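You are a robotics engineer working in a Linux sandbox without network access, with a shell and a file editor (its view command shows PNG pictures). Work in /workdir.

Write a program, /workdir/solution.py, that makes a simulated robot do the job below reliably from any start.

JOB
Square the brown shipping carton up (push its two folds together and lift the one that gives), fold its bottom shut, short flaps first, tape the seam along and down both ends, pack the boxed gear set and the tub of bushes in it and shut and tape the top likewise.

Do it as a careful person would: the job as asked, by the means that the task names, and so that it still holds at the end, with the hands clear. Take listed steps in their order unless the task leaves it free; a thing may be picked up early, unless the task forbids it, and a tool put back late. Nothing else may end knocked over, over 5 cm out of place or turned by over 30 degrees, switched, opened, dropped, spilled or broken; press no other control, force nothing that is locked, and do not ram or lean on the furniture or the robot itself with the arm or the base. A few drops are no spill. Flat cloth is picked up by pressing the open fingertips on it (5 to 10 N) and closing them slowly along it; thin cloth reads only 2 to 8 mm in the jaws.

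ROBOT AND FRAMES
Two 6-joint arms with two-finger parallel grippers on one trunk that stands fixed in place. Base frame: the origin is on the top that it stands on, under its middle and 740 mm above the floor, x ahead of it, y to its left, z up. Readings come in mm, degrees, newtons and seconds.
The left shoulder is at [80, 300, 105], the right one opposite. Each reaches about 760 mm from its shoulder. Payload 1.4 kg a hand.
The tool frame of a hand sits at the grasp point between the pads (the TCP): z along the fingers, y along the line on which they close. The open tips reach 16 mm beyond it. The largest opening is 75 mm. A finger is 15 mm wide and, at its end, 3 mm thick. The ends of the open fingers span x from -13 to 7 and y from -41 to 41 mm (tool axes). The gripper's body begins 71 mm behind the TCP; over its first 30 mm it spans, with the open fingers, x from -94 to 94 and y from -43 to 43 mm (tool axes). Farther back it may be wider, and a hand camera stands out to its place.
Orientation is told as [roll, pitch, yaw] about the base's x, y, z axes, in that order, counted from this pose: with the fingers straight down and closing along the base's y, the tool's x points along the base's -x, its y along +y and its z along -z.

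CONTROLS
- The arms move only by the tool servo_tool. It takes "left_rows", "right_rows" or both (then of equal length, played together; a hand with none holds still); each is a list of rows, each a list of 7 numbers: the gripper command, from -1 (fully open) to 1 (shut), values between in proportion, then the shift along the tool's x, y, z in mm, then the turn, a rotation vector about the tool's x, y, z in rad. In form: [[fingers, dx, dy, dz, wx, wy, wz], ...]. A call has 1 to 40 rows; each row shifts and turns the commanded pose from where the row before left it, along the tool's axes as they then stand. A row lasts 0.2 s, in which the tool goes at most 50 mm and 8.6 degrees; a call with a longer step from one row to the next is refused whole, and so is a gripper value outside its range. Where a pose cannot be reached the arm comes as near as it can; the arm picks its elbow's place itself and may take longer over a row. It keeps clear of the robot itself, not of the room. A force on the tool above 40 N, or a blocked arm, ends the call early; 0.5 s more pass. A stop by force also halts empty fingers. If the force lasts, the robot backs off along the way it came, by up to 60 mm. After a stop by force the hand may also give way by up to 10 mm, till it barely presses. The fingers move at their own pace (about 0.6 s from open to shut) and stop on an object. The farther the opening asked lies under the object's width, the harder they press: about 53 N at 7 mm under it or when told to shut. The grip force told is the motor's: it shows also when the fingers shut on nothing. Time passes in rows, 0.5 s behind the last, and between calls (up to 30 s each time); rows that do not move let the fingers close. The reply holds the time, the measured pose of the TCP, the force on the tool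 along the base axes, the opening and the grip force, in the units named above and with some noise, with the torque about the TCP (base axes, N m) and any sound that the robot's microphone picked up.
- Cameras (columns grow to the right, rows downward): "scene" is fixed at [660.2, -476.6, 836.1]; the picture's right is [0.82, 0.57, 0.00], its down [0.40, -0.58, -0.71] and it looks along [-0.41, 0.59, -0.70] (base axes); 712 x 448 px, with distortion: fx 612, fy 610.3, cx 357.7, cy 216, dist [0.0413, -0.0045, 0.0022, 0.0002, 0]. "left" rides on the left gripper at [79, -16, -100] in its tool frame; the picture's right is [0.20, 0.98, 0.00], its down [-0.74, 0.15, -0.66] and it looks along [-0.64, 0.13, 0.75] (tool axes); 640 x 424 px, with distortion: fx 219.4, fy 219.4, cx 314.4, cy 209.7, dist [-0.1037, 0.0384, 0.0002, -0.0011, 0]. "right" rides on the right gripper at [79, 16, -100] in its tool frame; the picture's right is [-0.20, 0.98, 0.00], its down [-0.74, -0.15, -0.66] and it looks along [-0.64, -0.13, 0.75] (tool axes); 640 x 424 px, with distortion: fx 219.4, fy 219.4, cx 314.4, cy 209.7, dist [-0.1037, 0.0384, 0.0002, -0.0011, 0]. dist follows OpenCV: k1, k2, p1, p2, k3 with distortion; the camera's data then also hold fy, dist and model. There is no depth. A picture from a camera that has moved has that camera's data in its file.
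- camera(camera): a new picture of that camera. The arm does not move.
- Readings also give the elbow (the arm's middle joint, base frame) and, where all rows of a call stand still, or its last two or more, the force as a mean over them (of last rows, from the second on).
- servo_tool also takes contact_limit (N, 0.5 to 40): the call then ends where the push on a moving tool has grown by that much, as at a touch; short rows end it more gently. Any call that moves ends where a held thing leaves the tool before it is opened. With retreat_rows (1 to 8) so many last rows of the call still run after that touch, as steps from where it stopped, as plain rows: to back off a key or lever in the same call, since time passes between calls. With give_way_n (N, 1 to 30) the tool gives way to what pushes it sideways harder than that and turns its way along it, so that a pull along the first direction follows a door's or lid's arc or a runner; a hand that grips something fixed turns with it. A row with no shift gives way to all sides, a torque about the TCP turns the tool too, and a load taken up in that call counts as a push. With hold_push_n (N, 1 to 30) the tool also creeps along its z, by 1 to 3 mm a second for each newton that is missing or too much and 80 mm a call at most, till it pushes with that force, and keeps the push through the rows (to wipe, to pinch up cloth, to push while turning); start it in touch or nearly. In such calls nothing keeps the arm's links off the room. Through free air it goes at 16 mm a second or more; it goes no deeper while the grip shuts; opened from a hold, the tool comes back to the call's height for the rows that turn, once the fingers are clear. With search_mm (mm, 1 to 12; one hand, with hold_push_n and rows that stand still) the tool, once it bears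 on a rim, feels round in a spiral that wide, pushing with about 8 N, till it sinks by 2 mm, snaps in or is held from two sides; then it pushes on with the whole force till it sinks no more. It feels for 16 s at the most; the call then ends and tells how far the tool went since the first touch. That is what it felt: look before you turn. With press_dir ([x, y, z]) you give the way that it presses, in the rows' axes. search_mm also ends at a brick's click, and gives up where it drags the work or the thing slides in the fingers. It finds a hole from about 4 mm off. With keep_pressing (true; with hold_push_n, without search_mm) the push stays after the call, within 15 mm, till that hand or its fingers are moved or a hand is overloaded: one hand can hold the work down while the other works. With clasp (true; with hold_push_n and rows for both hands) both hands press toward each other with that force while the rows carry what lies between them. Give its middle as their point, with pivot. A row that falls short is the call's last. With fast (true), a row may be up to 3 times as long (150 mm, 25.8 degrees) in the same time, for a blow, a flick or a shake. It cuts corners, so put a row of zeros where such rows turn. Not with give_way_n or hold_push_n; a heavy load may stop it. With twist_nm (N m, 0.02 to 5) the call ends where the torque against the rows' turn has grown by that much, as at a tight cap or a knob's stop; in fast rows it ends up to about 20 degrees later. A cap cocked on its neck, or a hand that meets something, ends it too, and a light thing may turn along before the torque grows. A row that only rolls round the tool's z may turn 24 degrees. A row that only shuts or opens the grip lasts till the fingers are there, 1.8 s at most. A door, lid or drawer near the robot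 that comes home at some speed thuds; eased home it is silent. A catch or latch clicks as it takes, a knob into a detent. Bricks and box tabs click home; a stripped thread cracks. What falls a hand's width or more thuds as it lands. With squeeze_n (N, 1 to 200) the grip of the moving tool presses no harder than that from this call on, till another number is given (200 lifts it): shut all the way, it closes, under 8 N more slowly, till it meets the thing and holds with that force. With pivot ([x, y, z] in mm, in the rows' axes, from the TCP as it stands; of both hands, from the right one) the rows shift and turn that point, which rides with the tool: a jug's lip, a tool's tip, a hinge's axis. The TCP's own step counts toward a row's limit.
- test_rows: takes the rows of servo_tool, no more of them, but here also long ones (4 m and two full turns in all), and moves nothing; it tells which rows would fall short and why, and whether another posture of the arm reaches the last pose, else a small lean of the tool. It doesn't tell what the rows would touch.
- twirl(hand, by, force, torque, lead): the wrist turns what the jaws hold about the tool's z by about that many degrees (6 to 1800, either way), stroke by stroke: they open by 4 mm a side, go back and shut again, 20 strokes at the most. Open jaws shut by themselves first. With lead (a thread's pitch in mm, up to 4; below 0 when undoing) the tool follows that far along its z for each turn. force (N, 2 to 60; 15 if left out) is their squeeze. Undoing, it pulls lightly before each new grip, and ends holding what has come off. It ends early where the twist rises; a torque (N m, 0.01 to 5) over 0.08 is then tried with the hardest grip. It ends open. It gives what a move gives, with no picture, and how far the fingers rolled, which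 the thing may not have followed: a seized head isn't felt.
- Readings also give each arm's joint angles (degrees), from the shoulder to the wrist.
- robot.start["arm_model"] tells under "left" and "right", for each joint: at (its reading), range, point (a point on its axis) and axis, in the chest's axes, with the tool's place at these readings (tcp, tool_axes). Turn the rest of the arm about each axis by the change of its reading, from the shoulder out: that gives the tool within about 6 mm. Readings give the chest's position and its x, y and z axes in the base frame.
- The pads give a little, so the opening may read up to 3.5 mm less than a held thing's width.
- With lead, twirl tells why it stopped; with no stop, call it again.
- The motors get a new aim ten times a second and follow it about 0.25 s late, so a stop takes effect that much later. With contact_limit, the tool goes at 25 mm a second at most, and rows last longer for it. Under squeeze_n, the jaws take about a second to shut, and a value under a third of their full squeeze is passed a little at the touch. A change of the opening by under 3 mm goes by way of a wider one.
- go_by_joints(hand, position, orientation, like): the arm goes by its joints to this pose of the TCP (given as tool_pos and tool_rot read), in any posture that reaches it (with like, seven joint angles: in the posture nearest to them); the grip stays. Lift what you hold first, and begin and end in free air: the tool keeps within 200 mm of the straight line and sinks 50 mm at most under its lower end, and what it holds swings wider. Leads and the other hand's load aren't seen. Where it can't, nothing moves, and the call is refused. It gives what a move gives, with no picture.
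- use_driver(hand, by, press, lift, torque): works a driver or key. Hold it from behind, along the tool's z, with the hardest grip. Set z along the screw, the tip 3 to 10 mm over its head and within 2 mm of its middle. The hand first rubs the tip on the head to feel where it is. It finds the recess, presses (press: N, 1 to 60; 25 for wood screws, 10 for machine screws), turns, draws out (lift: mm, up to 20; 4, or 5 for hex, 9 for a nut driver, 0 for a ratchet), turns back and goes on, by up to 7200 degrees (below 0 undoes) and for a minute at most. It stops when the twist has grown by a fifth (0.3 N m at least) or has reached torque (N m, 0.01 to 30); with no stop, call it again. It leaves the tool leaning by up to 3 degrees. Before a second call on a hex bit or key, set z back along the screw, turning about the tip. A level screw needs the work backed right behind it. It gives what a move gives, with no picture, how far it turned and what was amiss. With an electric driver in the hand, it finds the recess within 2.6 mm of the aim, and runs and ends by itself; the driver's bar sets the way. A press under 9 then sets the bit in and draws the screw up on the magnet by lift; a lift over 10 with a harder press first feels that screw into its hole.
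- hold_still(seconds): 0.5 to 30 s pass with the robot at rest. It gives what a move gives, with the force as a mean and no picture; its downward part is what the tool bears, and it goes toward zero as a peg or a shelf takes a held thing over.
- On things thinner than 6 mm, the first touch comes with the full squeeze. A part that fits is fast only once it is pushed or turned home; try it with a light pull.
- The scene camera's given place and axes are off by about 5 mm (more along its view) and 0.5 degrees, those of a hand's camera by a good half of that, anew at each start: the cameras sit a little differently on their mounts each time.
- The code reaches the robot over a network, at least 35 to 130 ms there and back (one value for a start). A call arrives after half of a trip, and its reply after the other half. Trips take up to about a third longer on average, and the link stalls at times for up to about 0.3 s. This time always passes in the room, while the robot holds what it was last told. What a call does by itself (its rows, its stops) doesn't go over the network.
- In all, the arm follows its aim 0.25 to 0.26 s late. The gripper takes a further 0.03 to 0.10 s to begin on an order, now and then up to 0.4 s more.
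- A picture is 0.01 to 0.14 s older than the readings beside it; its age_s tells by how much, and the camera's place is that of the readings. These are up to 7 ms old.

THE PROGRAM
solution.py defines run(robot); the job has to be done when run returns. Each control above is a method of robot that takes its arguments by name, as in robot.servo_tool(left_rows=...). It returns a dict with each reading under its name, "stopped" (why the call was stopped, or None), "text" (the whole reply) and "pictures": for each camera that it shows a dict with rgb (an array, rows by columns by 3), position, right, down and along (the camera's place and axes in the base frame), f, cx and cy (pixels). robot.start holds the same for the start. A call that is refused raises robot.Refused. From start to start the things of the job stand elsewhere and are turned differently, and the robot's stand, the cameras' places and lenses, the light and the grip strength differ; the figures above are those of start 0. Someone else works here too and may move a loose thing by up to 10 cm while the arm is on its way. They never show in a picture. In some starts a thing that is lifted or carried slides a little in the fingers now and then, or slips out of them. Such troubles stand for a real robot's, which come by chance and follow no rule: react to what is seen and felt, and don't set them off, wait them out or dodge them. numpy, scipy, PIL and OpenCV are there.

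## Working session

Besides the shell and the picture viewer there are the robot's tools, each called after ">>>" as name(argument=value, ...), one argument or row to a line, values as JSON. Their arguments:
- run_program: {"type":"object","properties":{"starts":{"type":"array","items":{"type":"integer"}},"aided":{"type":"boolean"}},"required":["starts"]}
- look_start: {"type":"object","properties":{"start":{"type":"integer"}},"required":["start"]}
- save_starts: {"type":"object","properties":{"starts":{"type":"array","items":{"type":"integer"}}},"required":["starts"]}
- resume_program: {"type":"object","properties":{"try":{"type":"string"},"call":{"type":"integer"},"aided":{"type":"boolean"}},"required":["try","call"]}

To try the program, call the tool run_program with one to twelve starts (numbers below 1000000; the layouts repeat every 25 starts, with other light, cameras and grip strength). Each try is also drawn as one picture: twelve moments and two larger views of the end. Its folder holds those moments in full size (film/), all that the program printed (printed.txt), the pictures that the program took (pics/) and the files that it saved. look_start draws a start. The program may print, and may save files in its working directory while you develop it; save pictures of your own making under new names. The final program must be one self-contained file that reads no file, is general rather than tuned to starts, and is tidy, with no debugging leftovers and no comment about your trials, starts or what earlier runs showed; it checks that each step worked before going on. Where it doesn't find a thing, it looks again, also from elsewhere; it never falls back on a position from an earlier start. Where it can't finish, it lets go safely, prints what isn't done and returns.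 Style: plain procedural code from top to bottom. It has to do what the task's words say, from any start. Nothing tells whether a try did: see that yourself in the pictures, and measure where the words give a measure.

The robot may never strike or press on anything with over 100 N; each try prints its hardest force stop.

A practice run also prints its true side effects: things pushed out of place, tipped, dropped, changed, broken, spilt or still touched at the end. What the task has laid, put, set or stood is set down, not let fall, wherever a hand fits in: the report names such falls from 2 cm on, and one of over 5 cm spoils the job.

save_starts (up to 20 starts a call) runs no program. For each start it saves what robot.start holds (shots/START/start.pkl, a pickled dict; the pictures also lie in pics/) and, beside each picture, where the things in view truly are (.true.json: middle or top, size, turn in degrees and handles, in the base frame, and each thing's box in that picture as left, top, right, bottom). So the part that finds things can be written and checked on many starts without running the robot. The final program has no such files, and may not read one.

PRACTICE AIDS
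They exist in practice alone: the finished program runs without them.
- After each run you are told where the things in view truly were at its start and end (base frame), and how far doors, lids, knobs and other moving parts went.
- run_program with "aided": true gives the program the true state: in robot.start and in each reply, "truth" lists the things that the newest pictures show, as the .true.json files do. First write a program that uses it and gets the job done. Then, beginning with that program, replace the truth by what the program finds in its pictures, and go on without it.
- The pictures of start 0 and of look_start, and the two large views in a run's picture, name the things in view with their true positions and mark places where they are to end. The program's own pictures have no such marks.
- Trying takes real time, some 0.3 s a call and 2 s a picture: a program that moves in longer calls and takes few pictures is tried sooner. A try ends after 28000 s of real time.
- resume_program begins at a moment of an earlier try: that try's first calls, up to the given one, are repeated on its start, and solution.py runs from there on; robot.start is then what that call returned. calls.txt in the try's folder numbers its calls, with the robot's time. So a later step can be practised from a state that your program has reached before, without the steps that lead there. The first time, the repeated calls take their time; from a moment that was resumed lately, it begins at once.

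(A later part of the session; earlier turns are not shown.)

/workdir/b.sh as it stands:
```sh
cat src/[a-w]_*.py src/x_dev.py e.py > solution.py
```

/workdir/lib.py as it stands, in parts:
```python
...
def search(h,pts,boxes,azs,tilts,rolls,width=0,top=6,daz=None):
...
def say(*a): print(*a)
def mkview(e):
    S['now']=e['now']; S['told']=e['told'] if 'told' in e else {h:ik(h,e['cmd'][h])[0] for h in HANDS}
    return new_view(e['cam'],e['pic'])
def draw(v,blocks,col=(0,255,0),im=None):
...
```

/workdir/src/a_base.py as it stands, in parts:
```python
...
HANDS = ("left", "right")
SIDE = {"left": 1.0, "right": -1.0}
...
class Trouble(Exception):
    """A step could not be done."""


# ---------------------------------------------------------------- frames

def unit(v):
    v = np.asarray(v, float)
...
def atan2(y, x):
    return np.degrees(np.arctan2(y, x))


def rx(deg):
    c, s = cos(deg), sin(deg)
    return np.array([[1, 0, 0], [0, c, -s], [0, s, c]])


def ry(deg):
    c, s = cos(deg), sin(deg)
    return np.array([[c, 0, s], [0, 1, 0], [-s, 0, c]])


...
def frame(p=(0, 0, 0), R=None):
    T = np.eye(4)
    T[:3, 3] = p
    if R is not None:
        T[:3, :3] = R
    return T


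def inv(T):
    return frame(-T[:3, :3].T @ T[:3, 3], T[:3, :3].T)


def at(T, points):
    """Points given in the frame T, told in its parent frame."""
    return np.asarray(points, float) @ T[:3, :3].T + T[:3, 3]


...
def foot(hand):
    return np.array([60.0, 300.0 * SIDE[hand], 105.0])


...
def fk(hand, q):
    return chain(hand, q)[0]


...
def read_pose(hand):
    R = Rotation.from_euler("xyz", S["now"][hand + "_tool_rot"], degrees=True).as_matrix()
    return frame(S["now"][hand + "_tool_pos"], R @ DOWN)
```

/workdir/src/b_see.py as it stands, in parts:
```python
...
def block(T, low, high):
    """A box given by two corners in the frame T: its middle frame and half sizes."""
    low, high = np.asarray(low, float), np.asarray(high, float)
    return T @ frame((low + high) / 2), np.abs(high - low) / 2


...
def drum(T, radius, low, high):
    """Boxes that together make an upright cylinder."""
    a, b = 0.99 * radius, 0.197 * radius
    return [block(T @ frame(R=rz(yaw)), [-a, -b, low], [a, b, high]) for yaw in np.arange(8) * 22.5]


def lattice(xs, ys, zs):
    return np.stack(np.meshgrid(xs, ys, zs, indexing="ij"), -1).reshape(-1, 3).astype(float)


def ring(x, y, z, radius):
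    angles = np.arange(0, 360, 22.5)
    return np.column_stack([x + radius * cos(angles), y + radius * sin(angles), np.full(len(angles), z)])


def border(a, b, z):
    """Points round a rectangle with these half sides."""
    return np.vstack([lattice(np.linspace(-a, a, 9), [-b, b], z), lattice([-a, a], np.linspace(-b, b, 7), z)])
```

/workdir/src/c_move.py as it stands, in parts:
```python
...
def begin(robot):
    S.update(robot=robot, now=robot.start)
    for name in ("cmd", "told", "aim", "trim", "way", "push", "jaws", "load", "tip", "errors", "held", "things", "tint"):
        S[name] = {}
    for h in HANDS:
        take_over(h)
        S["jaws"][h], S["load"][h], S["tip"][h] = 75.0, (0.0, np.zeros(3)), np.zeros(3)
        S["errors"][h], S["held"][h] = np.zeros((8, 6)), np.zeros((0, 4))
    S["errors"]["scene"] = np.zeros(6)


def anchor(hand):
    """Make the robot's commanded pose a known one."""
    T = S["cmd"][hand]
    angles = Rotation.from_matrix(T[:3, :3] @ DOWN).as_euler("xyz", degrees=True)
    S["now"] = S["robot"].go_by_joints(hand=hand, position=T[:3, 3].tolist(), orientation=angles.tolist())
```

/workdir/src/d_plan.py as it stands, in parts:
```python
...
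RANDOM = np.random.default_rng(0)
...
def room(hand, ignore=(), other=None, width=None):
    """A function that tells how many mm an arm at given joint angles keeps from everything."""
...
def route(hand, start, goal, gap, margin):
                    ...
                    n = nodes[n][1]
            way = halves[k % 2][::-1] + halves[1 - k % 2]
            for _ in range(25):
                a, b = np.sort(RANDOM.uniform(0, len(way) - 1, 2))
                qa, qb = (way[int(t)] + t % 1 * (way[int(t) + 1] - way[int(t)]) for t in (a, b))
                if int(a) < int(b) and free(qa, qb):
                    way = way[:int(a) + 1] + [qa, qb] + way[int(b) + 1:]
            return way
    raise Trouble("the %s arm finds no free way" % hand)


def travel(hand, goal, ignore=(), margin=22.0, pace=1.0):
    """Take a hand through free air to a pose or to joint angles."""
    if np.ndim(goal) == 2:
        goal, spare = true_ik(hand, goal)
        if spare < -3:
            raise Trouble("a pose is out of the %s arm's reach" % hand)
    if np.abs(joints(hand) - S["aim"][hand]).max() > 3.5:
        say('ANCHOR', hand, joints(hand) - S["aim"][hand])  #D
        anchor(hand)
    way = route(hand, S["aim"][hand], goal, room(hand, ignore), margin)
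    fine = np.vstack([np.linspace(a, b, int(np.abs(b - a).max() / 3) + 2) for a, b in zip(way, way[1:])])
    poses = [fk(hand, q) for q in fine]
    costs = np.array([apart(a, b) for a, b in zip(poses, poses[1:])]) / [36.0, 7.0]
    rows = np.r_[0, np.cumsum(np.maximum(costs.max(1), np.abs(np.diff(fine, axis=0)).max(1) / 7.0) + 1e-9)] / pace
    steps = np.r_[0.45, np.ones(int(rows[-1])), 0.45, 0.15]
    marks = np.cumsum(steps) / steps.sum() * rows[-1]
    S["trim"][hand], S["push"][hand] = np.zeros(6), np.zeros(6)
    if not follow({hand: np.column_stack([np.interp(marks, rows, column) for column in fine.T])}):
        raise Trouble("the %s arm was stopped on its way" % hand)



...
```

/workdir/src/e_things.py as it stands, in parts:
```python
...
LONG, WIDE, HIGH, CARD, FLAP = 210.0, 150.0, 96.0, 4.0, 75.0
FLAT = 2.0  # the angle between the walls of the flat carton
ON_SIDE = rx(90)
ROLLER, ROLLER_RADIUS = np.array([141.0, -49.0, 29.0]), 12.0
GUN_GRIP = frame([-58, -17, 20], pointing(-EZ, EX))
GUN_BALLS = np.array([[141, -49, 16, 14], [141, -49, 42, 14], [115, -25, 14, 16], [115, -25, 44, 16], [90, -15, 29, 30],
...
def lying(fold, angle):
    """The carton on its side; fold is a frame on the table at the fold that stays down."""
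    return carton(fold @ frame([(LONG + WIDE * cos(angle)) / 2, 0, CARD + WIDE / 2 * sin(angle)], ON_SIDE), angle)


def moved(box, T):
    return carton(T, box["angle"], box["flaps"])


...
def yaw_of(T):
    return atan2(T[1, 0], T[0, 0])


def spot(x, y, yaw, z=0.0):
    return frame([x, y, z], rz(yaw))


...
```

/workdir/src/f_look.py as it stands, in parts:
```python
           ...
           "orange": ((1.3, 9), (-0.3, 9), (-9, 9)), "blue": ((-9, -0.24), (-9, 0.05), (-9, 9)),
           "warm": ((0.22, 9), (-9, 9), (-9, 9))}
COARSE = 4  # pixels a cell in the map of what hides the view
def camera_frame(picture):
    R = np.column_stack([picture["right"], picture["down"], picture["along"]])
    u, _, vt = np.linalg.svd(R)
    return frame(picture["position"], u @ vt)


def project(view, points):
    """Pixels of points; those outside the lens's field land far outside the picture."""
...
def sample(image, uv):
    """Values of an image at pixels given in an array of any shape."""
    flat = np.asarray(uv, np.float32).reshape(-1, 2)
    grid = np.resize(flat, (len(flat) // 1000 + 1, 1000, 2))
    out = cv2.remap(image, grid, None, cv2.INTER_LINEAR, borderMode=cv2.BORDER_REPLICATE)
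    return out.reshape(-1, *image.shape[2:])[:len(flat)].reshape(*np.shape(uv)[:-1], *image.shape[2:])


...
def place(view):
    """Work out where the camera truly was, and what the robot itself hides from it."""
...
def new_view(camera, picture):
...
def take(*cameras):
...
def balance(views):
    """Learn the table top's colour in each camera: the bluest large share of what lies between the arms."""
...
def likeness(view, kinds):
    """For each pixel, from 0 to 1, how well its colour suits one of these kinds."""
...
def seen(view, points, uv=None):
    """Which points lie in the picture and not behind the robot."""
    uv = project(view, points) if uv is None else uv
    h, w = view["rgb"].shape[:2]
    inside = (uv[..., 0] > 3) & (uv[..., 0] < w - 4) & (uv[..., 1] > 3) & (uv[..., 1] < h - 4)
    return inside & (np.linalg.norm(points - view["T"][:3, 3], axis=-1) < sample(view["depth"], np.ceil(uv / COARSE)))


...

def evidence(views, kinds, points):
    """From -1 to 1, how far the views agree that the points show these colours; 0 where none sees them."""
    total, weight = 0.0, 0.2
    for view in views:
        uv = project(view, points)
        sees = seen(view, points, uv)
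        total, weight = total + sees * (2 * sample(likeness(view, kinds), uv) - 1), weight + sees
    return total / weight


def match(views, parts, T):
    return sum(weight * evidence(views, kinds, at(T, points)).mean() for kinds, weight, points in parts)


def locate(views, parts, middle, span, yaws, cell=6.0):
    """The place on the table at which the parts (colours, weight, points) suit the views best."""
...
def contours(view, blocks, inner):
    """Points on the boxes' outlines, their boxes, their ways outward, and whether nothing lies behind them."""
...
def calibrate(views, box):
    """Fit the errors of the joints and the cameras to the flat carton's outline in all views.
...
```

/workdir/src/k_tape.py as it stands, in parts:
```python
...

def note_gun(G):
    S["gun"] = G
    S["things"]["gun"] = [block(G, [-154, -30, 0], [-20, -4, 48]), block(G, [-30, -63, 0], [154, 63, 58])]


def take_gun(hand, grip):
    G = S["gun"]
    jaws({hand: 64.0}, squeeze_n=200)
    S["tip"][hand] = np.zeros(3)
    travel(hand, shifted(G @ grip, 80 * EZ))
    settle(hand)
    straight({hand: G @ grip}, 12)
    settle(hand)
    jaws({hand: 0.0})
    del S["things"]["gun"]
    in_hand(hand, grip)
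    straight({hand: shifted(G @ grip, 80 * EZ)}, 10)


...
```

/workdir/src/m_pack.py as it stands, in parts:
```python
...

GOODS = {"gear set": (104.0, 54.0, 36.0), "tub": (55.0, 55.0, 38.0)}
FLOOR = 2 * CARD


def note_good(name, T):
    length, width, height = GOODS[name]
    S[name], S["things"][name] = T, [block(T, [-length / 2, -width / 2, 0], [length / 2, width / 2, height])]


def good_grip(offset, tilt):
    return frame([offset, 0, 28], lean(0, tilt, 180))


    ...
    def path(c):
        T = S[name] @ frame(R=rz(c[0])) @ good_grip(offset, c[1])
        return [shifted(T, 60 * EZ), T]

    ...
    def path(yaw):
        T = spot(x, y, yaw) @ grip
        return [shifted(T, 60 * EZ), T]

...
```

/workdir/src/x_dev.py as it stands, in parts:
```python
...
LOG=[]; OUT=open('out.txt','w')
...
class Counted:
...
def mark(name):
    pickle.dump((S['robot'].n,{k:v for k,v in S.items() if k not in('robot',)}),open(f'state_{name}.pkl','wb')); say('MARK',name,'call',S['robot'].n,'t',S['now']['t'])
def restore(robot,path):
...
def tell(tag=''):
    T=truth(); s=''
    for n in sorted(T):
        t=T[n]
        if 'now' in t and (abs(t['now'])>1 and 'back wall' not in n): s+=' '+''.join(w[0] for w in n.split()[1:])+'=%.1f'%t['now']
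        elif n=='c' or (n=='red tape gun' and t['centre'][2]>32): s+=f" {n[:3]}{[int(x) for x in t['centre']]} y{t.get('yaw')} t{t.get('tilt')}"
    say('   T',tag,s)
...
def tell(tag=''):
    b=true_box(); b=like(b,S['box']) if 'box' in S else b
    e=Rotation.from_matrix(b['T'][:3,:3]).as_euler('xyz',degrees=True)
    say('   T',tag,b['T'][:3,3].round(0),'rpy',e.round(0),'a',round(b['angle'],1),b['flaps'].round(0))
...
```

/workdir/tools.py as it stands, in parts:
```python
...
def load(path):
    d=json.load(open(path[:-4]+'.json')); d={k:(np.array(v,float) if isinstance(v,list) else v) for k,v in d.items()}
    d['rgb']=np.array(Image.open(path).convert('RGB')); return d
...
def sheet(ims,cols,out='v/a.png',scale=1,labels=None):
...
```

```bash
cd /workdir && cat > src/g_find.py <<'E'


# ---------------------------------------------------------------- finding the things

SLANT = frame([0, -96, 0], rx(-28))  # the leaflet's face
LOOKS = {
    "gear set": [("white orange", 0.35, lattice(np.linspace(-44, 44, 9), [-20, -7, 7, 20], 36)), ("white", 0.2, border(47, 23, 36)),
                 ("warm", 0.2, border(47, 22, 8)), ("table", 0.25, border(68, 43, 18))],
    "tub": [("blue white", 0.2, ring(0, 0, 38, 11)), ("blue", 0.35, ring(0, 0, 38, 23)), ("blue", 0.2, ring(0, 0, 15, 22)),
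            ("table", 0.25, ring(0, 0, 19, 44))],
    "gun": [("red", 0.25, ring(33, 8, 54, 26)), ("orange", 0.25, ring(33, 8, 50, 46)),
            ("red", 0.3, lattice(np.arange(-145, -40, 7), -17, 29)), ("table", 0.2, lattice(np.arange(-165, -60, 12), [-52, 18], 29))],
    "leaflet": [("white", 0.35, at(SLANT, lattice(np.linspace(-200, 200, 17), 0, [8, 290]))),
                ("white", 0.2, at(SLANT, lattice([-203, 203], 0, np.linspace(8, 290, 6)))),
                ("table", 0.25, lattice(np.linspace(-200, 200, 17), -110, 0)), ("table", 0.2, lattice([-226, 226], [-95, -80, -65], 0))],
    "flat": [("card", 0.3, lattice(np.linspace(-150, 150, 9), np.linspace(-90, 90, 5), 10)), ("card", 0.35, border(170, 114, 10)),
             ("table", 0.35, border(193, 136, 10))]}
OUTLINES = {"gear set": "warm", "tub": "blue", "gun": "red orange"}


def outline(name, T):
    if name == "gun":
        return drum(T @ frame([33, 8, 0]), 54, 5, 53) + [block(T, [-153, -28, 14], [-33, -6, 44])]
    length, width, height = GOODS[name]
    return drum(T, width / 2, 0, height) if name == "tub" else [block(T, [-length / 2, -width / 2, 0], [length / 2, width / 2, height])]


def note(name, T):
    """Keep where a thing is, and keep the arms off it."""
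    S[name] = T
    if name == "gun":
        S["things"][name] = [block(T, [-154, -30, 0], [-20, -4, 48]), block(T, [-30, -63, 0], [154, 63, 58])]
    elif name == "leaflet":
        S["things"][name] = [block(T @ SLANT, [-210, 0, 0], [210, 10, 300]), block(T, [-210, -40, 0], [210, 96, 100])]
    else:
        length, width, height = GOODS[name]
        S["things"][name] = [block(T, [-length / 2, -width / 2, 0], [length / 2, width / 2, height])]
    return T


def find(views, name, middle, span, yaws=None):
    """Where a loose thing lies, or None if the views do not show it."""
    if yaws is None:
        yaws = {"tub": [0], "gear set": np.arange(0, 180, 6), "gun": np.arange(0, 360, 4)}[name]
    rough = locate(views, LOOKS[name], middle, span, yaws, 5.0)
    x, share = fit(views, lambda x: outline(name, rough @ spot(*x)), OUTLINES[name], [8, 8, 0.01 if name == "tub" else 6], (9, 6, 4))
    score = match(views, LOOKS[name], rough @ spot(*x))
    say('find', name, (rough @ spot(*x))[:2, 3], round(yaw_of(rough) + x[2]), x, round(score, 2), round(share, 2))  #D
    return rough @ spot(*x) if score > 0.3 and share > 0.3 else None


def draw_postures():
    """Postures to look from, with each hand camera's frame in them."""
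    qs = RANDOM.uniform([-110, -35, 55, -5, -62, -108], [110, 40, 135, 83, 62, 108], (14000, 6))
    qs = S["postures"] = qs[np.abs(qs[:, 1:4].sum(1) - 165) < 48]
    poses = np.array([fk("left", q) for q in qs])
    for h in HANDS:
        mount = inv(read_pose(h)) @ camera_frame(S["now"]["pictures"][h])
        S["eyes"][h] = frame(foot(h) - foot("left")) @ poses @ mount


def outlook(hand, points):
    """For each posture, the share of the points in the free part of the picture, their distance and how steeply it looks."""
    eyes = S["eyes"][hand]
    X = (points - eyes[:, None, :3, 3]) @ eyes[:, :3, :3]
    u, v = (X[..., k] / np.maximum(X[..., 2], 1) for k in (0, 1))
    free = (np.abs(u) < 1.35) & (v > -0.95) & (v < np.where(np.abs(u) > 0.85, 0.6, -0.08))
    line = eyes[:, :3, 3] - points.mean(0)
    return free.mean(1), np.linalg.norm(line, axis=1), atan2(line[:, 2], np.hypot(line[:, 0], line[:, 1]))


def go_to_best(hand, costs, clearance=40.0):
    """Go to the cheapest posture that is well clear of everything."""
    gap = room(hand)
    good = (q for q in S["postures"][np.argsort(costs)[:600]] if gap(q) > clearance and fk(hand, q)[2, 3] > 90)
    for q, _ in zip(good, range(3)):
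        try:
            return travel(hand, q, margin=18)
        except NoWay:
            continue
    raise Trouble("the %s hand finds no place to look from" % hand)


def watch(hand, points, far=340.0, steep=55.0):
    """Turn a hand's camera on the points, from a posture near the one that it is in."""
    share, distance, slope = outlook(hand, points)
    way = np.abs(S["postures"] - S["aim"][hand]).max(1)
    go_to_best(hand, 6 * (1 - share) + np.abs(distance - far) / 120 + np.maximum(steep - slope, 0) / 15 + way / 90)


def survey():
    """Look round with both hands, measure the robot's errors on the flat carton and find all things."""
    reach = max(read_pose(h)[0, 3] for h in HANDS)
    S["things"] = {"unseen": [block(np.eye(4), [-900, -900, 0], [900, 900, 55]), block(np.eye(4), [-900, -900, 0], [-150, 900, 900]),
                              block(frame([reach, 0, 100], ry(25)), [0, -900, -100], [500, 900, 900])]}
    sides = {h: border(150, 130, 20) + [170, 500 * SIDE[h], 0] for h in HANDS}
    views, flat = [], None
    for h in HANDS:
        watch(h, sides[h])
    views += take("scene", *HANDS)
    for h in HANDS:
        watch(h, border(130, 170, 20) + [190, 0, 0])
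        views += take(h)
        balance(views)
        middle = locate(views, LOOKS["flat"], (200, 0), (200, 350), np.arange(0, 180, 3), 8.0)
        flat = lying(middle @ frame([-(LONG + WIDE) / 2, 0, 0]), FLAT)
        share, distance, slope = outlook(h, at(middle, border(180, 123, 10)))
        used = [S["aim"][h]]
        for _ in range(9):
            novelty = np.min([np.linalg.norm((S["postures"] - q) / [25, 18, 20, 22, 30, 60], axis=1) for q in used], axis=0)
            way = np.abs(S["postures"] - S["aim"][h]).max(1)
            go_to_best(h, 20 * np.maximum(0.65 - share, 0) + np.maximum(distance - 330, 0) / 120 + np.maximum(35 - slope, 0) / 4
                       - novelty + way / 150, 30.0)
            used.append(S["aim"][h])
            views += take(h)
        watch(h, sides[h] + [110, -130 * SIDE[h], 0])
        views += take(h)
    views += take("scene")
    balance(views)
    return views, flat
E
python3 - <<'E'
import re
s=open('/workdir/src/c_move.py').read()
s=s.replace('"things", "tint"):','"things", "tint", "eyes"):')
open('/workdir/src/c_move.py','w').write(s)
s=open('/workdir/src/a_base.py').read()
s=s.replace('''    """A step could not be done."""
''','''    """A step could not be done."""


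class NoWay(Trouble):
    """A pose cannot be reached; nothing has moved."""
''')
open('/workdir/src/a_base.py','w').write(s)
s=open('/workdir/src/d_plan.py').read()
s=s.replace('raise Trouble("the %s arm finds no','raise NoWay("the %s arm finds no').replace('raise Trouble("a pose is out of the','raise NoWay("a pose is out of the')
open('/workdir/src/d_plan.py','w').write(s)
s=open('/workdir/src/m_pack.py').read()
s=s.replace('GOODS = {"gear set": (104.0, 54.0, 36.0), "tub": (55.0, 55.0, 38.0)}\n','')
i=s.index('def note_good'); j=s.index('def good_grip'); s=s[:i]+s[j:]; s=s.replace('note_good(','note(')
open('/workdir/src/m_pack.py','w').write(s)
s=open('/workdir/src/k_tape.py').read()
i=s.index('def note_gun'); j=s.index('def take_gun'); s=s[:i]+s[j:]; s=s.replace('note_gun(','note("gun", ')
open('/workdir/src/k_tape.py','w').write(s)
s=open('/workdir/src/e_things.py').read()
s=s.replace('ON_SIDE = rx(90)\n','ON_SIDE = rx(90)\nGOODS = {"gear set": (104.0, 54.0, 36.0), "tub": (55.0, 55.0, 38.0)}\n')
open('/workdir/src/e_things.py','w').write(s)
s=open('/workdir/src/x_dev.py').read()
s+='''def log(c):
    n=S['now']; p=dict(n['pictures'][c]); p['png']=cv2.imencode('.png',np.asarray(p.pop('rgb'),np.uint8))[1]
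    LOG.append(dict(cam=c,tag=S.get('stage',''),call=S['robot'].n,pic=p,now={k:v for k,v in n.items() if k not in('pictures','text','truth')},truth=n.get('truth'),told=dict(S['told']),
        S=copy.deepcopy({k:S[k] for k in ('errors','tint','box','things','held','grip','gun','tub','gear set') if k in S})))
def snap(*cams,tag=''): return take(*cams)
'''
s=s.replace("if k not in('robot',)}","if k not in('robot',)}")
open('/workdir/src/x_dev.py','w').write(s)
s=open('/workdir/lib.py').read()
s=s.replace("    return new_view(e['cam'],e['pic'])","    if 'png' in e['pic']: e['pic']['rgb']=cv2.imdecode(e['pic']['png'],1)\n    if state: S.update(copy.deepcopy(e['S']))\n    return new_view(e['cam'],e['pic'])").replace('def mkview(e):','import copy\ndef mkview(e,state=False):')
open('/workdir/lib.py','w').write(s)
E
cat > p.py <<'E'
from tools import *
import os,sys
if os.path.exists("v/a.png"): os.remove("v/a.png")
d=sorted(glob.glob('runs/'+os.environ.get('R','')+'*'))[-1]; L=pickle.load(open(d+'/log.pkl','rb'))
cols=int(sys.argv[1]); sc=float(sys.argv[2]); I=eval(sys.argv[3]) if len(sys.argv)>3 else range(len(L))
sheet([L[i]['pic']['rgb'] if 'rgb' in L[i]['pic'] else cv2.imdecode(L[i]['pic']['png'],1) for i in I],cols,scale=sc,labels=[f"{i%len(L)} {L[i].get('tag','')} {L[i].get('call','')}" for i in I])
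E
cat > t11.py <<'E'
from lib import *
import json
L=pickle.load(open('runs/004_start9/log.pkl','rb'))[:24]
V=[mkview(e) for e in L]; balance(V)
t=time.time(); m=locate(V[:3],LOOKS['flat'],(200,0),(200,350),np.arange(0,180,3),8.); print(m[:2,3],yaw_of(m),match(V[:3],LOOKS['flat'],m),time.time()-t)
f,sh=calibrate(V,lying(m@frame([-180,0,0]),FLAT))
for n in ('gear set','tub','gun'):
    t=time.time(); find(V,n,(200,0),(260,650)); print(time.time()-t)
t=time.time(); m=locate(V,LOOKS['leaflet'],(180,0),(480,400),np.arange(0,360,3),8.); print(m[:2,3],yaw_of(m),match(V,LOOKS['leaflet'],m),time.time()-t)
for t in json.load(open('shots/9/pics/000_scene.true.json'))['things']:
    if 'size' in t and 'centre' in t: print(t['name'],t['centre'],t.get('yaw'))
print(np.load('v/cal9_left.npy').reshape(8,6)[[0,7]],np.load('v/cal9_right.npy').reshape(8,6)[[0,7]])
E
python3 t11.py; df -h /workdir | tail -1; free -g | head -2
```

```text
[192. 208.] 93.0 0.475496816939458 0.05311250686645508
cal 0.12 {'left': array([100,  97,  97,  97, 100,  94,  97, 100, 100,  96, 100, 100]), 'right': array([ 98,  88,  97,  97,  96,  98,  97,  98,  97,  88,  97, 100])}
find gear set [ 342.6 -102.3] 87 [ 2.7 -2.6 -2.9] 0.8 0.95
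0.7182962894439697
find tub [131.2 -44.9] 0 [1.2 0.1 0. ] 0.41 0.5
0.6770968437194824
find gun [190. 546.] -170 [-0.2 -1.  -2.4] 0.29 0.66
1.0087661743164062
[-164.  216.] 87.0 0.33885016871712986 0.5365393161773682
brown shipping carton [215.0, 140.0, 2.0] 90.0
boxed gear set [346.0, -104.0, 18.0] 88.0
tub of bushes [132.0, -51.0, 19.0] 80.0
blue plug [325.0, -444.0, 7.0] -90.0
blue plug [325.0, -496.0, 7.0] -90.0
red tape gun [186.0, 541.0, 29.0] -170.0
[[ 0.2  0.4  0.2 -1.5  0.1  5.7]
 [-7.1 -6.2 -0.5  0.1 -1.3  0.1]] [[-0.2 -0.6  0.8  1.2  2.   4. ]
 [ 8.8 -0.6 -7.6  0.7 -0.6 -0. ]]
/dev/vda        252G  2.3G   79G   3% /
               total        used        free      shared  buff/cache   available
Mem:               3           0           3           0           0           3
```

```bash
cd /workdir && cat >> lib.py <<'E'
PAL={'table':(40,90,120),'card':(200,150,90),'white':(255,255,255),'red':(255,0,0),'orange':(255,140,0),'blue':(0,0,255)}
def classes(v):
    P=np.array([likeness(v,k) for k in PAL]); return (np.array(list(PAL.values()))[P.argmax(0)]*P.max(0)[...,None]).astype(np.uint8)
def crop(v,im,p,r,size=240):
    u=project(v,np.array(p,float)); k=size/2/(r*v['f']/np.linalg.norm(v['T'][:3,3]-p))
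    return cv2.warpAffine(im,np.array([[k,0,size/2-k*u[0]],[0,k,size/2-k*u[1]]]),(size,size),flags=cv2.INTER_CUBIC),lambda P:(project(v,P)-u)*k+size/2
def cropdraw(v,p,r,blocks,size=240,more=None):
    im,f=crop(v,v['rgb'],p,r,size)
    for B,col in ((more,(255,0,255)),(blocks,(0,255,0))):
        if B is not None:
            for u in f(contours(v,B,True)[0]): cv2.circle(im,tuple(u.round().astype(int)),1,col,-1)
    return im
E
cat > t11.py <<'E'
from lib import *
L=pickle.load(open('runs/004_start9/log.pkl','rb'))[:48]
V=[mkview(e) for e in L]; balance(V)
f,sh=calibrate(V[:24],lying(spot(215,215,90)@frame([-180,0,0]),FLAT))
for v in V: place(v)
ims=[]
for n,r in (('tub',70),('gun',230)):
    T=locate(V,LOOKS[n],(200,0),(260,650),np.arange(0,360,2) if n=='gun' else [0],4.)
    p=at(T,[0,0,25.]); W=sorted([v for v in V if seen(v,p[None])[0]],key=lambda v:np.linalg.norm(v['T'][:3,3]-p))
    print([(k,round(evidence(V,k,at(T,P)).mean(),2)) for k,w,P in LOOKS[n]])
    W=[W[i] for i in np.linspace(0,len(W)-1,6).astype(int)]
    ims+=[cropdraw(v,p,r,outline(n,T)) for v in W]+[crop(v,classes(v),p,r)[0] for v in W]
sheet(ims,6)
E
python3 t11.py
```

```text
cal 0.12 {'left': array([100,  97,  97,  97, 100,  94,  97, 100, 100,  96, 100, 100]), 'right': array([ 98,  89,  97,  97,  96,  97,  97,  98,  97,  88,  97, 100])}
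[('blue white', np.float64(-0.13)), ('blue', np.float64(0.52)), ('blue', np.float64(0.01)), ('table', np.float64(0.81))]
[('red', np.float64(0.48)), ('orange', np.float64(0.46)), ('red', np.float64(0.65)), ('table', np.float64(-0.65))]
```

View /workdir/v/a.png

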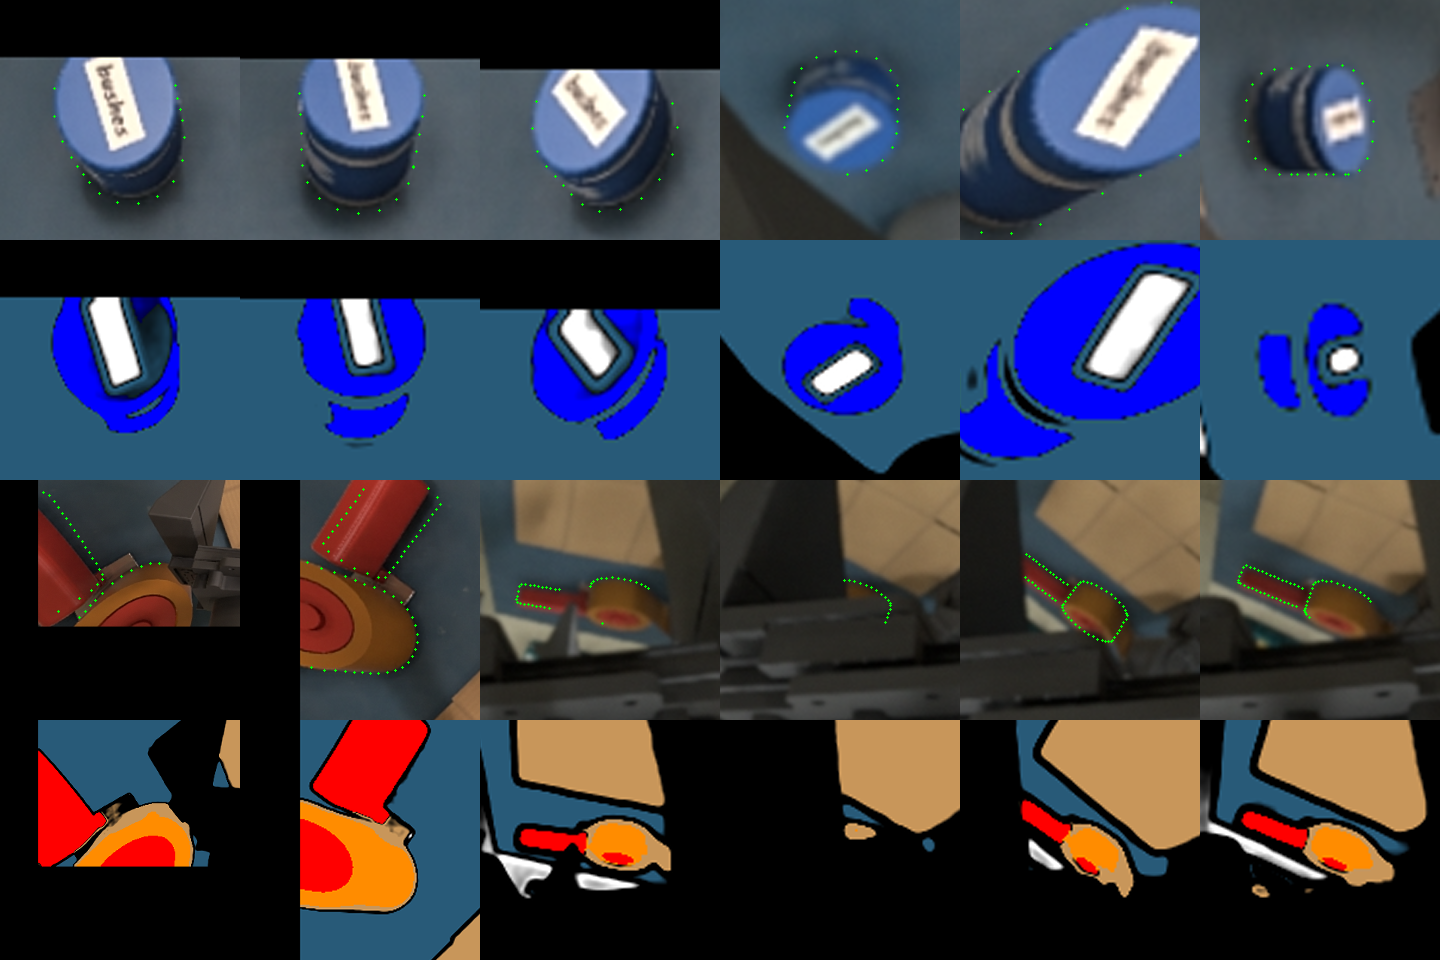

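```bash
cd /workdir && cat > r.py <<'E'
def sub(path,a,b,n=1):
    path='/workdir/src/'+path if '/' not in path else path
    import glob; path=glob.glob(path+'*')[0]
    s=open(path).read(); assert s.count(a)>=1,('missing',path,a); assert n==0 or s.count(a)==n,('count',s.count(a),a)
    open(path,'w').write(s.replace(a,b))
def redef(path,name,text):
    import glob,re; path=glob.glob('/workdir/src/'+path+'*')[0]; s=open(path).read()
    i=s.index('\ndef '+name+'(')+1; m=re.search(r'\n\n\n(?=\S)',s[i:]); j=i+m.start()+1 if m else len(s)
    open(path,'w').write(s[:i]+text.strip('\n')+'\n'+s[j:] if text.strip() else s[:i]+s[j+2:])
def add(path,text):
    import glob; path=glob.glob('/workdir/src/'+path+'*')[0]; s=open(path).read()
    open(path,'w').write(s.rstrip('\n')+'\n\n\n'+text.strip('\n')+'\n')
E
python3 - <<'E'
from r import *
sub('f_','''"warm": ((0.22, 9), (-9, 9), (-9, 9))}''','''"pale": ((-9, 0.3), (-9, 0.05), (0.24, 9)), "warm": ((0.22, 9), (-9, 9), (-9, 9))}''')
redef('f_','evidence','''
def evidence(views, kinds, points):
    """From -1 to 1, how far the views agree that the points show these colours; 0 where none sees them."""
    total, weight = 0.0, 0.03
    for view in views:
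        uv = project(view, points)
        sees = seen(view, points, uv) * np.minimum(1.4 * view["f"] / np.linalg.norm(points - view["T"][:3, 3], axis=-1), 1) ** 2
        total, weight = total + sees * (2 * sample(likeness(view, kinds), uv) - 1), weight + sees
    return total / weight
''')
sub('g_','''[("blue white", 0.2, ring(0, 0, 38, 11)), ("blue", 0.35, ring(0, 0, 38, 23)), ("blue", 0.2, ring(0, 0, 15, 22)),''','''[("blue pale white", 0.25, ring(0, 0, 38, 11)), ("blue", 0.3, ring(0, 0, 38, 23)), ("blue pale", 0.2, ring(0, 0, 15, 21)),''')
sub('g_','"tub": "blue", "gun"','"tub": "blue pale", "gun"')
sub('g_','''    return drum(T, width / 2, 0, height) if name == "tub" else [block(T, [-length / 2, -width / 2, 0], [length / 2, width / 2, height])]''','''    if name == "tub":
        return drum(T, width / 2, height - 10, height) + drum(T, width / 2 - 3, 0, height - 10)
    return [block(T, [-length / 2, -width / 2, 0], [length / 2, width / 2, height])]''')
sub('g_','[-52, 18], 29))]','[-58, 24], 15))]')
E
cat > e.py <<'E'
def trial(robot):
    begin(Counted(robot)); draw_postures(); t=time.time()
    for h in HANDS: anchor(h)
    views,flat=survey(); say('survey',time.time()-t,S['now']['t'])
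    flat,sh=calibrate(views,flat); say(flat['T'][:2,3],yaw_of(flat['T'])); tell()
    mark('survey')
E
cat > o.sh <<'E'
n=${1:-$(ls -d runs/* | tail -1 | sed 's/runs.//; s/_.*//')}
for d in runs/${n}*; do echo $d; cat $d/out.txt; done
E
sh b.sh
```

```text
(no output)
```

>>> run_program(
  starts=[6,22,17,0],
  aided=true,
)

```text
start 6: the program ran to its end; ended at 91 s after 53 calls; force stops 0; side effects: none; picture: runs/060_start6/film.png
truly, at the start (base frame, mm): boxed gear set middle [175.0, 201.0, 18.0], turned -137.0 degrees; brown shipping carton inside top [95.0, -91.0, 79.0], turned -101.0 degrees; tub of bushes middle [144.0, 93.0, 19.0], turned 86.0 degrees; brown shipping carton back top flap middle [191.0, -264.0, 11.0], turned to 0.0 degrees (shut 90.0, open 0.0); red tape gun middle [224.0, -470.0, 29.0], turned 11.0 degrees; brown shipping carton front top flap middle [221.0, -117.0, 2.0], turned to 0.0 degrees (shut 90.0, open 0.0); brown shipping carton back wall middle [107.0, -247.0, 11.0], turned to 178.0 degrees (shut 90.0, open 0.0); carton leaflet middle [464.0, -108.0, 133.0], turned -100.0 degrees; brown shipping carton left top flap middle [223.0, -86.0, 8.0], turned to 0.0 degrees (shut 90.0, open 0.0); brown shipping carton left wall middle [142.0, -70.0, 8.0], turned to 2.0 degrees (shut 90.0, open 0.0); brown shipping carton right bottom flap middle [20.0, -260.0, 4.0], turned to -0.0 degrees (shut 90.0, open 0.0); brown shipping carton back bottom flap middle [22.0, -230.0, 11.0], turned to 0.0 degrees (shut 90.0, open 0.0); brown shipping carton front bottom flap middle [51.0, -83.0, 2.0], turned to 0.0 degrees (shut 90.0, open 0.0); blue motor lead middle [149.0, 520.0, 3.0]; brown shipping carton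 left bottom flap middle [61.0, -54.0, 8.0], turned to 0.0 degrees (shut 90.0, open 0.0); blue plug middle [25.0, 494.0, 7.0], turned 90.0 degrees
truly, at the end (base frame, mm): boxed gear set middle [175.0, 201.0, 18.0], turned -137.0 degrees; brown shipping carton inside top [95.0, -91.0, 79.0], turned -101.0 degrees; tub of bushes middle [144.0, 93.0, 19.0], turned 86.0 degrees; red tape gun middle [224.0, -470.0, 29.0], turned 11.0 degrees; brown shipping carton back top flap middle [191.0, -264.0, 11.0], turned to 0.0 degrees (shut 90.0, open 0.0); brown shipping carton back wall middle [107.0, -247.0, 11.0], turned to 178.0 degrees (shut 90.0, open 0.0); brown shipping carton right bottom flap middle [20.0, -260.0, 4.0], turned to -0.0 degrees (shut 90.0, open 0.0); brown shipping carton back bottom flap middle [22.0, -230.0, 11.0], turned to 0.0 degrees (shut 90.0, open 0.0); brown shipping carton front top flap middle [221.0, -117.0, 2.0], turned to 0.0 degrees (shut 90.0, open 0.0); carton leaflet middle [464.0, -108.0, 133.0], turned -100.0 degrees; brown shipping carton left top flap middle [223.0, -86.0, 8.0], turned to 0.0 degrees (shut 90.0, open 0.0); blue motor lead middle [149.0, 520.0, 3.0]; brown shipping carton left wall middle [142.0, -70.0, 8.0], turned to 2.0 degrees (shut 90.0, open 0.0)
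truly, parts that move: brown shipping carton back top flap turns from 90 (shut) to 0 (open) degrees: 0 at the start, 0 to 0 on the way, 0 at the end; brown shipping carton front top flap turns from 90 (shut) to 0 (open) degrees: 0 at the start, 0 to 0 on the way, 0 at the end; brown shipping carton back wall turns from 90 (shut) to 0 (open) degrees: 178 at the start, 178 to 178 on the way, 178 at the end; brown shipping carton left top flap turns from 90 (shut) to 0 (open) degrees: 0 at the start, 0 to 0 on the way, 0 at the end; brown shipping carton left wall turns from 90 (shut) to 0 (open) degrees: 2 at the start, 2 to 2 on the way, 2 at the end; brown shipping carton right bottom flap turns from 90 (shut) to 0 (open) degrees: -0 at the start, -0 to -0 on the way, -0 at the end; brown shipping carton back bottom flap turns from 90 (shut) to 0 (open) degrees: 0 at the start, 0 to 0 on the way, 0 at the end; brown shipping carton front bottom flap turns from 90 (shut) to 0 (open) degrees: 0 at the start, 0 to 0 on the way, 0 at the end

start 22: the program ran to its end; ended at 86 s after 52 calls; force stops 0; side effects: none; picture: runs/060_start22/film.png
truly, at the start (base frame, mm): brown shipping carton middle [149.0, -34.0, 2.0], turned -113.0 degrees; boxed gear set middle [222.0, 213.0, 18.0], turned 153.0 degrees; brown shipping carton inside top [111.0, -17.0, 79.0], turned -113.0 degrees; tub of bushes middle [8.0, 124.0, 19.0], turned 116.0 degrees; red tape gun middle [290.0, -381.0, 29.0], turned -2.0 degrees; carton leaflet middle [441.0, 65.0, 133.0], turned -87.0 degrees; brown shipping carton back top flap middle [170.0, -206.0, 11.0], turned to 0.0 degrees (shut 90.0, open 0.0); brown shipping carton front top flap middle [229.0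, -68.0, 2.0], turned to 0.0 degrees (shut 90.0, open 0.0); brown shipping carton left top flap middle [237.0, -39.0, 8.0], turned to 0.0 degrees (shut 90.0, open 0.0); brown shipping carton back wall middle [90.0, -172.0, 11.0], turned to 178.0 degrees (shut 90.0, open 0.0); brown shipping carton left wall middle [161.0, -6.0, 8.0], turned to 2.0 degrees (shut 90.0, open 0.0); brown shipping carton right wall middle [78.0, -199.0, 4.0], turned to 2.0 degrees (shut 90.0, open 0.0); brown shipping carton left bottom flap middle [85.0, 26.0, 8.0], turned to 0.0 degrees (shut 90.0, open 0.0); blue motor lead middle [149.0, 620.0, 3.0]; brown shipping carton front bottom flap middle [70.0, 0.0, 2.0], turned to 0.0 degrees (shut 90.0, open 0.0); brown shipping carton right bottom flap middle [3.0, -167.0, 4.0], turned to -0.0 degrees (shut 90.0, open 0.0)
truly, at the end (base frame, mm): boxed gear set middle [222.0, 213.0, 18.0], turned 153.0 degrees; brown shipping carton inside top [111.0, -17.0, 79.0], turned -113.0 degrees; tub of bushes middle [8.0, 124.0, 19.0], turned 116.0 degrees; carton leaflet middle [441.0, 65.0, 133.0], turned -87.0 degrees; red tape gun middle [290.0, -381.0, 29.0], turned -2.0 degrees; brown shipping carton back top flap middle [170.0, -206.0, 11.0], turned to 0.0 degrees (shut 90.0, open 0.0); brown shipping carton front top flap middle [229.0, -68.0, 2.0], turned to 0.0 degrees (shut 90.0, open 0.0); brown shipping carton left top flap middle [237.0, -39.0, 8.0], turned to 0.0 degrees (shut 90.0, open 0.0); brown shipping carton back wall middle [90.0, -172.0, 11.0], turned to 178.0 degrees (shut 90.0, open 0.0); brown shipping carton right wall middle [78.0, -199.0, 4.0], turned to 2.0 degrees (shut 90.0, open 0.0); brown shipping carton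 left wall middle [161.0, -6.0, 8.0], turned to 2.0 degrees (shut 90.0, open 0.0); brown shipping carton back bottom flap middle [11.0, -138.0, 11.0], turned to 0.0 degrees (shut 90.0, open 0.0); brown shipping carton right bottom flap middle [3.0, -167.0, 4.0], turned to -0.0 degrees (shut 90.0, open 0.0); brown shipping carton left bottom flap middle [85.0, 26.0, 8.0], turned to 0.0 degrees (shut 90.0, open 0.0); brown shipping carton front bottom flap middle [70.0, 0.0, 2.0], turned to 0.0 degrees (shut 90.0, open 0.0)
truly, parts that move: brown shipping carton back top flap turns from 90 (shut) to 0 (open) degrees: 0 at the start, 0 to 0 on the way, 0 at the end; brown shipping carton front top flap turns from 90 (shut) to 0 (open) degrees: 0 at the start, 0 to 0 on the way, 0 at the end; brown shipping carton left top flap turns from 90 (shut) to 0 (open) degrees: 0 at the start, 0 to 0 on the way, 0 at the end; brown shipping carton back wall turns from 90 (shut) to 0 (open) degrees: 178 at the start, 178 to 178 on the way, 178 at the end; brown shipping carton left wall turns from 90 (shut) to 0 (open) degrees: 2 at the start, 2 to 2 on the way, 2 at the end; brown shipping carton right wall turns from 90 (shut) to 0 (open) degrees: 2 at the start, 2 to 2 on the way, 2 at the end; brown shipping carton left bottom flap turns from 90 (shut) to 0 (open) degrees: 0 at the start, 0 to 0 on the way, 0 at the end; brown shipping carton front bottom flap turns from 90 (shut) to 0 (open) degrees: 0 at the start, 0 to 0 on the way, 0 at the end

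start 17: the program ran to its end; ended at 103 s after 53 calls; force stops 0; side effects: none; picture: runs/060_start17/film.png
truly, at the start (base frame, mm): boxed gear set middle [181.0, -52.0, 18.0], turned -67.0 degrees; brown shipping carton inside top [213.0, 166.0, 79.0], turned 89.0 degrees; brown shipping carton back bottom flap middle [261.0, 315.0, 11.0], turned to 0.0 degrees (shut 90.0, open 0.0); brown shipping carton right bottom flap middle [258.0, 345.0, 4.0], turned to -0.0 degrees (shut 90.0, open 0.0); brown shipping carton front bottom flap middle [257.0, 165.0, 2.0], turned to 0.0 degrees (shut 90.0, open 0.0); brown shipping carton left bottom flap middle [252.0, 135.0, 8.0], turned to 0.0 degrees (shut 90.0, open 0.0); brown shipping carton back wall middle [174.0, 317.0, 11.0], turned to 178.0 degrees (shut 90.0, open 0.0); brown shipping carton right wall middle [175.0, 347.0, 4.0], turned to 2.0 degrees (shut 90.0, open 0.0); blue plug middle [225.0, -444.0, 7.0], turned -90.0 degrees; blue plug middle [225.0, -496.0, 7.0], turned -90.0 degrees; brown shipping carton left wall middle [170.0, 137.0, 8.0], turned to 2.0 degrees (shut 90.0, open 0.0); brown shipping carton back top flap middle [88.0, 319.0, 11.0], turned to 0.0 degrees (shut 90.0, open 0.0); brown shipping carton right top flap middle [93.0, 349.0, 4.0], turned to -0.0 degrees (shut 90.0, open 0.0); brown shipping carton front top flap middle [84.0, 169.0, 2.0], turned to 0.0 degrees (shut 90.0, open 0.0); brown shipping carton left top flap middle [87.0, 139.0, 8.0], turned to 0.0 degrees (shut 90.0, open 0.0); blue motor lead middle [101.0, -470.0, 3.0]
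truly, at the end (base frame, mm): boxed gear set middle [181.0, -52.0, 18.0], turned -67.0 degrees; brown shipping carton inside top [213.0, 166.0, 79.0], turned 89.0 degrees; tub of bushes middle [62.0, -145.0, 19.0], turned 7.0 degrees; brown shipping carton back bottom flap middle [261.0, 315.0, 11.0], turned to 0.0 degrees (shut 90.0, open 0.0); brown shipping carton right bottom flap middle [258.0, 345.0, 4.0], turned to -0.0 degrees (shut 90.0, open 0.0); brown shipping carton back wall middle [174.0, 317.0, 11.0], turned to 178.0 degrees (shut 90.0, open 0.0); brown shipping carton right wall middle [175.0, 347.0, 4.0], turned to 2.0 degrees (shut 90.0, open 0.0); blue plug middle [225.0, -444.0, 7.0], turned -90.0 degrees; brown shipping carton front bottom flap middle [257.0, 165.0, 2.0], turned to 0.0 degrees (shut 90.0, open 0.0); brown shipping carton back top flap middle [88.0, 319.0, 11.0], turned to 0.0 degrees (shut 90.0, open 0.0); brown shipping carton right top flap middle [93.0, 349.0, 4.0], turned to -0.0 degrees (shut 90.0, open 0.0); brown shipping carton left bottom flap middle [252.0, 135.0, 8.0], turned to 0.0 degrees (shut 90.0, open 0.0); blue plug middle [225.0, -496.0, 7.0], turned -90.0 degrees; brown shipping carton left wall middle [170.0, 137.0, 8.0], turned to 2.0 degrees (shut 90.0, open 0.0); blue motor lead middle [101.0, -470.0, 3.0]; brown shipping carton front top flap middle [84.0, 169.0, 2.0], turned to 0.0 degrees (shut 90.0, open 0.0)
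truly, parts that move: brown shipping carton back bottom flap turns from 90 (shut) to 0 (open) degrees: 0 at the start, 0 to 0 on the way, 0 at the end; brown shipping carton right bottom flap turns from 90 (shut) to 0 (open) degrees: -0 at the start, -0 to -0 on the way, -0 at the end; brown shipping carton front bottom flap turns from 90 (shut) to 0 (open) degrees: 0 at the start, 0 to 0 on the way, 0 at the end; brown shipping carton left bottom flap turns from 90 (shut) to 0 (open) degrees: 0 at the start, 0 to 0 on the way, 0 at the end; brown shipping carton back wall turns from 90 (shut) to 0 (open) degrees: 178 at the start, 178 to 178 on the way, 178 at the end; brown shipping carton right wall turns from 90 (shut) to 0 (open) degrees: 2 at the start, 2 to 2 on the way, 2 at the end; brown shipping carton left wall turns from 90 (shut) to 0 (open) degrees: 2 at the start, 2 to 2 on the way, 2 at the end; brown shipping carton back top flap turns from 90 (shut) to 0 (open) degrees: 0 at the start, 0 to 0 on the way, 0 at the end

start 0: the program ran to its end; ended at 101 s after 53 calls; force stops 0; side effects: none; picture: runs/060_start0/film.png
truly, at the start (base frame, mm): brown shipping carton middle [159.0, 55.0, 2.0], turned 87.0 degrees; boxed gear set middle [335.0, -72.0, 18.0], turned 81.0 degrees; brown shipping carton inside top [202.0, 53.0, 79.0], turned 87.0 degrees; brown shipping carton back bottom flap middle [253.0, 201.0, 11.0], turned to 0.0 degrees (shut 90.0, open 0.0); blue plug middle [325.0, -444.0, 7.0], turned -90.0 degrees; blue plug middle [325.0, -496.0, 7.0], turned -90.0 degrees; brown shipping carton back wall middle [166.0, 205.0, 11.0], turned to 178.0 degrees (shut 90.0, open 0.0); blue motor lead middle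 [201.0, -470.0, 3.0]; brown shipping carton front bottom flap middle [246.0, 51.0, 2.0], turned to 0.0 degrees (shut 90.0, open 0.0); brown shipping carton left bottom flap middle [240.0, 21.0, 8.0], turned to 0.0 degrees (shut 90.0, open 0.0); brown shipping carton back top flap middle [80.0, 209.0, 11.0], turned to 0.0 degrees (shut 90.0, open 0.0); red tape gun middle [125.0, 496.0, 29.0], turned -158.0 degrees; brown shipping carton left wall middle [158.0, 25.0, 8.0], turned to 2.0 degrees (shut 90.0, open 0.0); brown shipping carton front top flap middle [73.0, 59.0, 2.0], turned to 0.0 degrees (shut 90.0, open 0.0); brown shipping carton left top flap middle [76.0, 29.0, 8.0], turned to 0.0 degrees (shut 90.0, open 0.0)
truly, at the end (base frame, mm): brown shipping carton middle [159.0, 55.0, 2.0], turned 87.0 degrees; boxed gear set middle [335.0, -72.0, 18.0], turned 81.0 degrees; brown shipping carton inside top [202.0, 53.0, 79.0], turned 87.0 degrees; tub of bushes middle [186.0, -133.0, 19.0], turned 52.0 degrees; blue motor lead middle [201.0, -470.0, 3.0]; blue plug middle [325.0, -444.0, 7.0], turned -90.0 degrees; blue plug middle [325.0, -496.0, 7.0], turned -90.0 degrees; brown shipping carton back bottom flap middle [253.0, 201.0, 11.0], turned to 0.0 degrees (shut 90.0, open 0.0); brown shipping carton back wall middle [166.0, 205.0, 11.0], turned to 178.0 degrees (shut 90.0, open 0.0); brown shipping carton front bottom flap middle [246.0, 51.0, 2.0], turned to 0.0 degrees (shut 90.0, open 0.0); brown shipping carton left bottom flap middle [240.0, 21.0, 8.0], turned to 0.0 degrees (shut 90.0, open 0.0); brown shipping carton back top flap middle [80.0, 209.0, 11.0], turned to 0.0 degrees (shut 90.0, open 0.0); stepper driver unit middle [190.0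, -735.0, 17.0], turned 90.0 degrees; brown shipping carton left wall middle [158.0, 25.0, 8.0], turned to 2.0 degrees (shut 90.0, open 0.0); brown shipping carton front top flap middle [73.0, 59.0, 2.0], turned to 0.0 degrees (shut 90.0, open 0.0); red tape gun middle [125.0, 496.0, 29.0], turned -158.0 degrees
truly, parts that move: brown shipping carton back bottom flap turns from 90 (shut) to 0 (open) degrees: 0 at the start, 0 to 0 on the way, 0 at the end; brown shipping carton back wall turns from 90 (shut) to 0 (open) degrees: 178 at the start, 178 to 178 on the way, 178 at the end; brown shipping carton front bottom flap turns from 90 (shut) to 0 (open) degrees: 0 at the start, 0 to 0 on the way, 0 at the end; brown shipping carton left bottom flap turns from 90 (shut) to 0 (open) degrees: 0 at the start, 0 to 0 on the way, 0 at the end; brown shipping carton back top flap turns from 90 (shut) to 0 (open) degrees: 0 at the start, 0 to 0 on the way, 0 at the end; brown shipping carton left wall turns from 90 (shut) to 0 (open) degrees: 2 at the start, 2 to 2 on the way, 2 at the end; brown shipping carton front top flap turns from 90 (shut) to 0 (open) degrees: 0 at the start, 0 to 0 on the way, 0 at the end; brown shipping carton left top flap turns from 90 (shut) to 0 (open) degrees: 0 at the start, 0 to 0 on the way, 0 at the end
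```

```bash
cd /workdir; ls -d runs/* | tail -5; for d in $(ls -d runs/* | tail -4); do cat $d/out.txt; done
```

```text
runs/059_start9
runs/060_start0
runs/060_start17
runs/060_start22
runs/060_start6
survey 80.5934510231018 100.9
cal 0.14 {'scene': array([100, 100]), 'left': array([100, 100,  98, 100,  98,  97, 100,  94, 100, 100, 100, 100]), 'right': array([100, 100, 100,  92, 100, 100,  98,  98, 100, 100, 100, 100])}
[161.6 132.6] 88.02901041316032
   T  [163. 130.   6.] rpy [90. -0. 87.] a 2.0 [0. 0. 0. 0. 0. 0. 0. 0.]
MARK survey call 53 t 100.9
real 87
survey 79.03302788734436 102.9
cal 0.17 {'scene': array([99, 98]), 'left': array([100,  91,  86,  92,  97,  98,  98,  97,  97,  97,  97, 100]), 'right': array([100,  99,  92,  93,  91,  98,  97,  98,  99,  90, 100, 100])}
[171.8 243.5] 88.7402361581662
   T  [173. 242.   6.] rpy [90.  0. 89.] a 2.0 [ 0. -0.  0.  0.  0. -0.  0.  0.]
MARK survey call 53 t 102.9
real 85
survey 68.74652910232544 86.1
cal 0.38 {'scene': array([70, 87]), 'left': array([100,  82,  78,  94,  84,  72,  73,  66,  93,  73,  82, 100]), 'right': array([100,  76,  91,  74,  95,  89,  85,  59,  80,  90,  90, 100])}
[120. -98.] 67.38124180713751
   T  [ 120. -103.    6.] rpy [  90.    0. -113.] a 2.0 [ 0. -0.  0.  0.  0.  0.  0.  0.]
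MARK survey call 52 t 86.1
real 74
survey 71.62530660629272 91.1
cal 0.34 {'scene': array([89, 90]), 'left': array([100,  92,  74,  85,  77,  78,  74,  86,  81,  88,  88, 100]), 'right': array([100,  97,  90,  91,  75,  78,  45,  52,  84,  75,  87,  53])}
[ 131.7 -166.9] 80.40006303568659
   T  [ 122. -173.    6.] rpy [  90.   -0. -101.] a 2.0 [ 0. -0.  0.  0.  0.  0.  0.  0.]
MARK survey call 53 t 91.1
real 77
```

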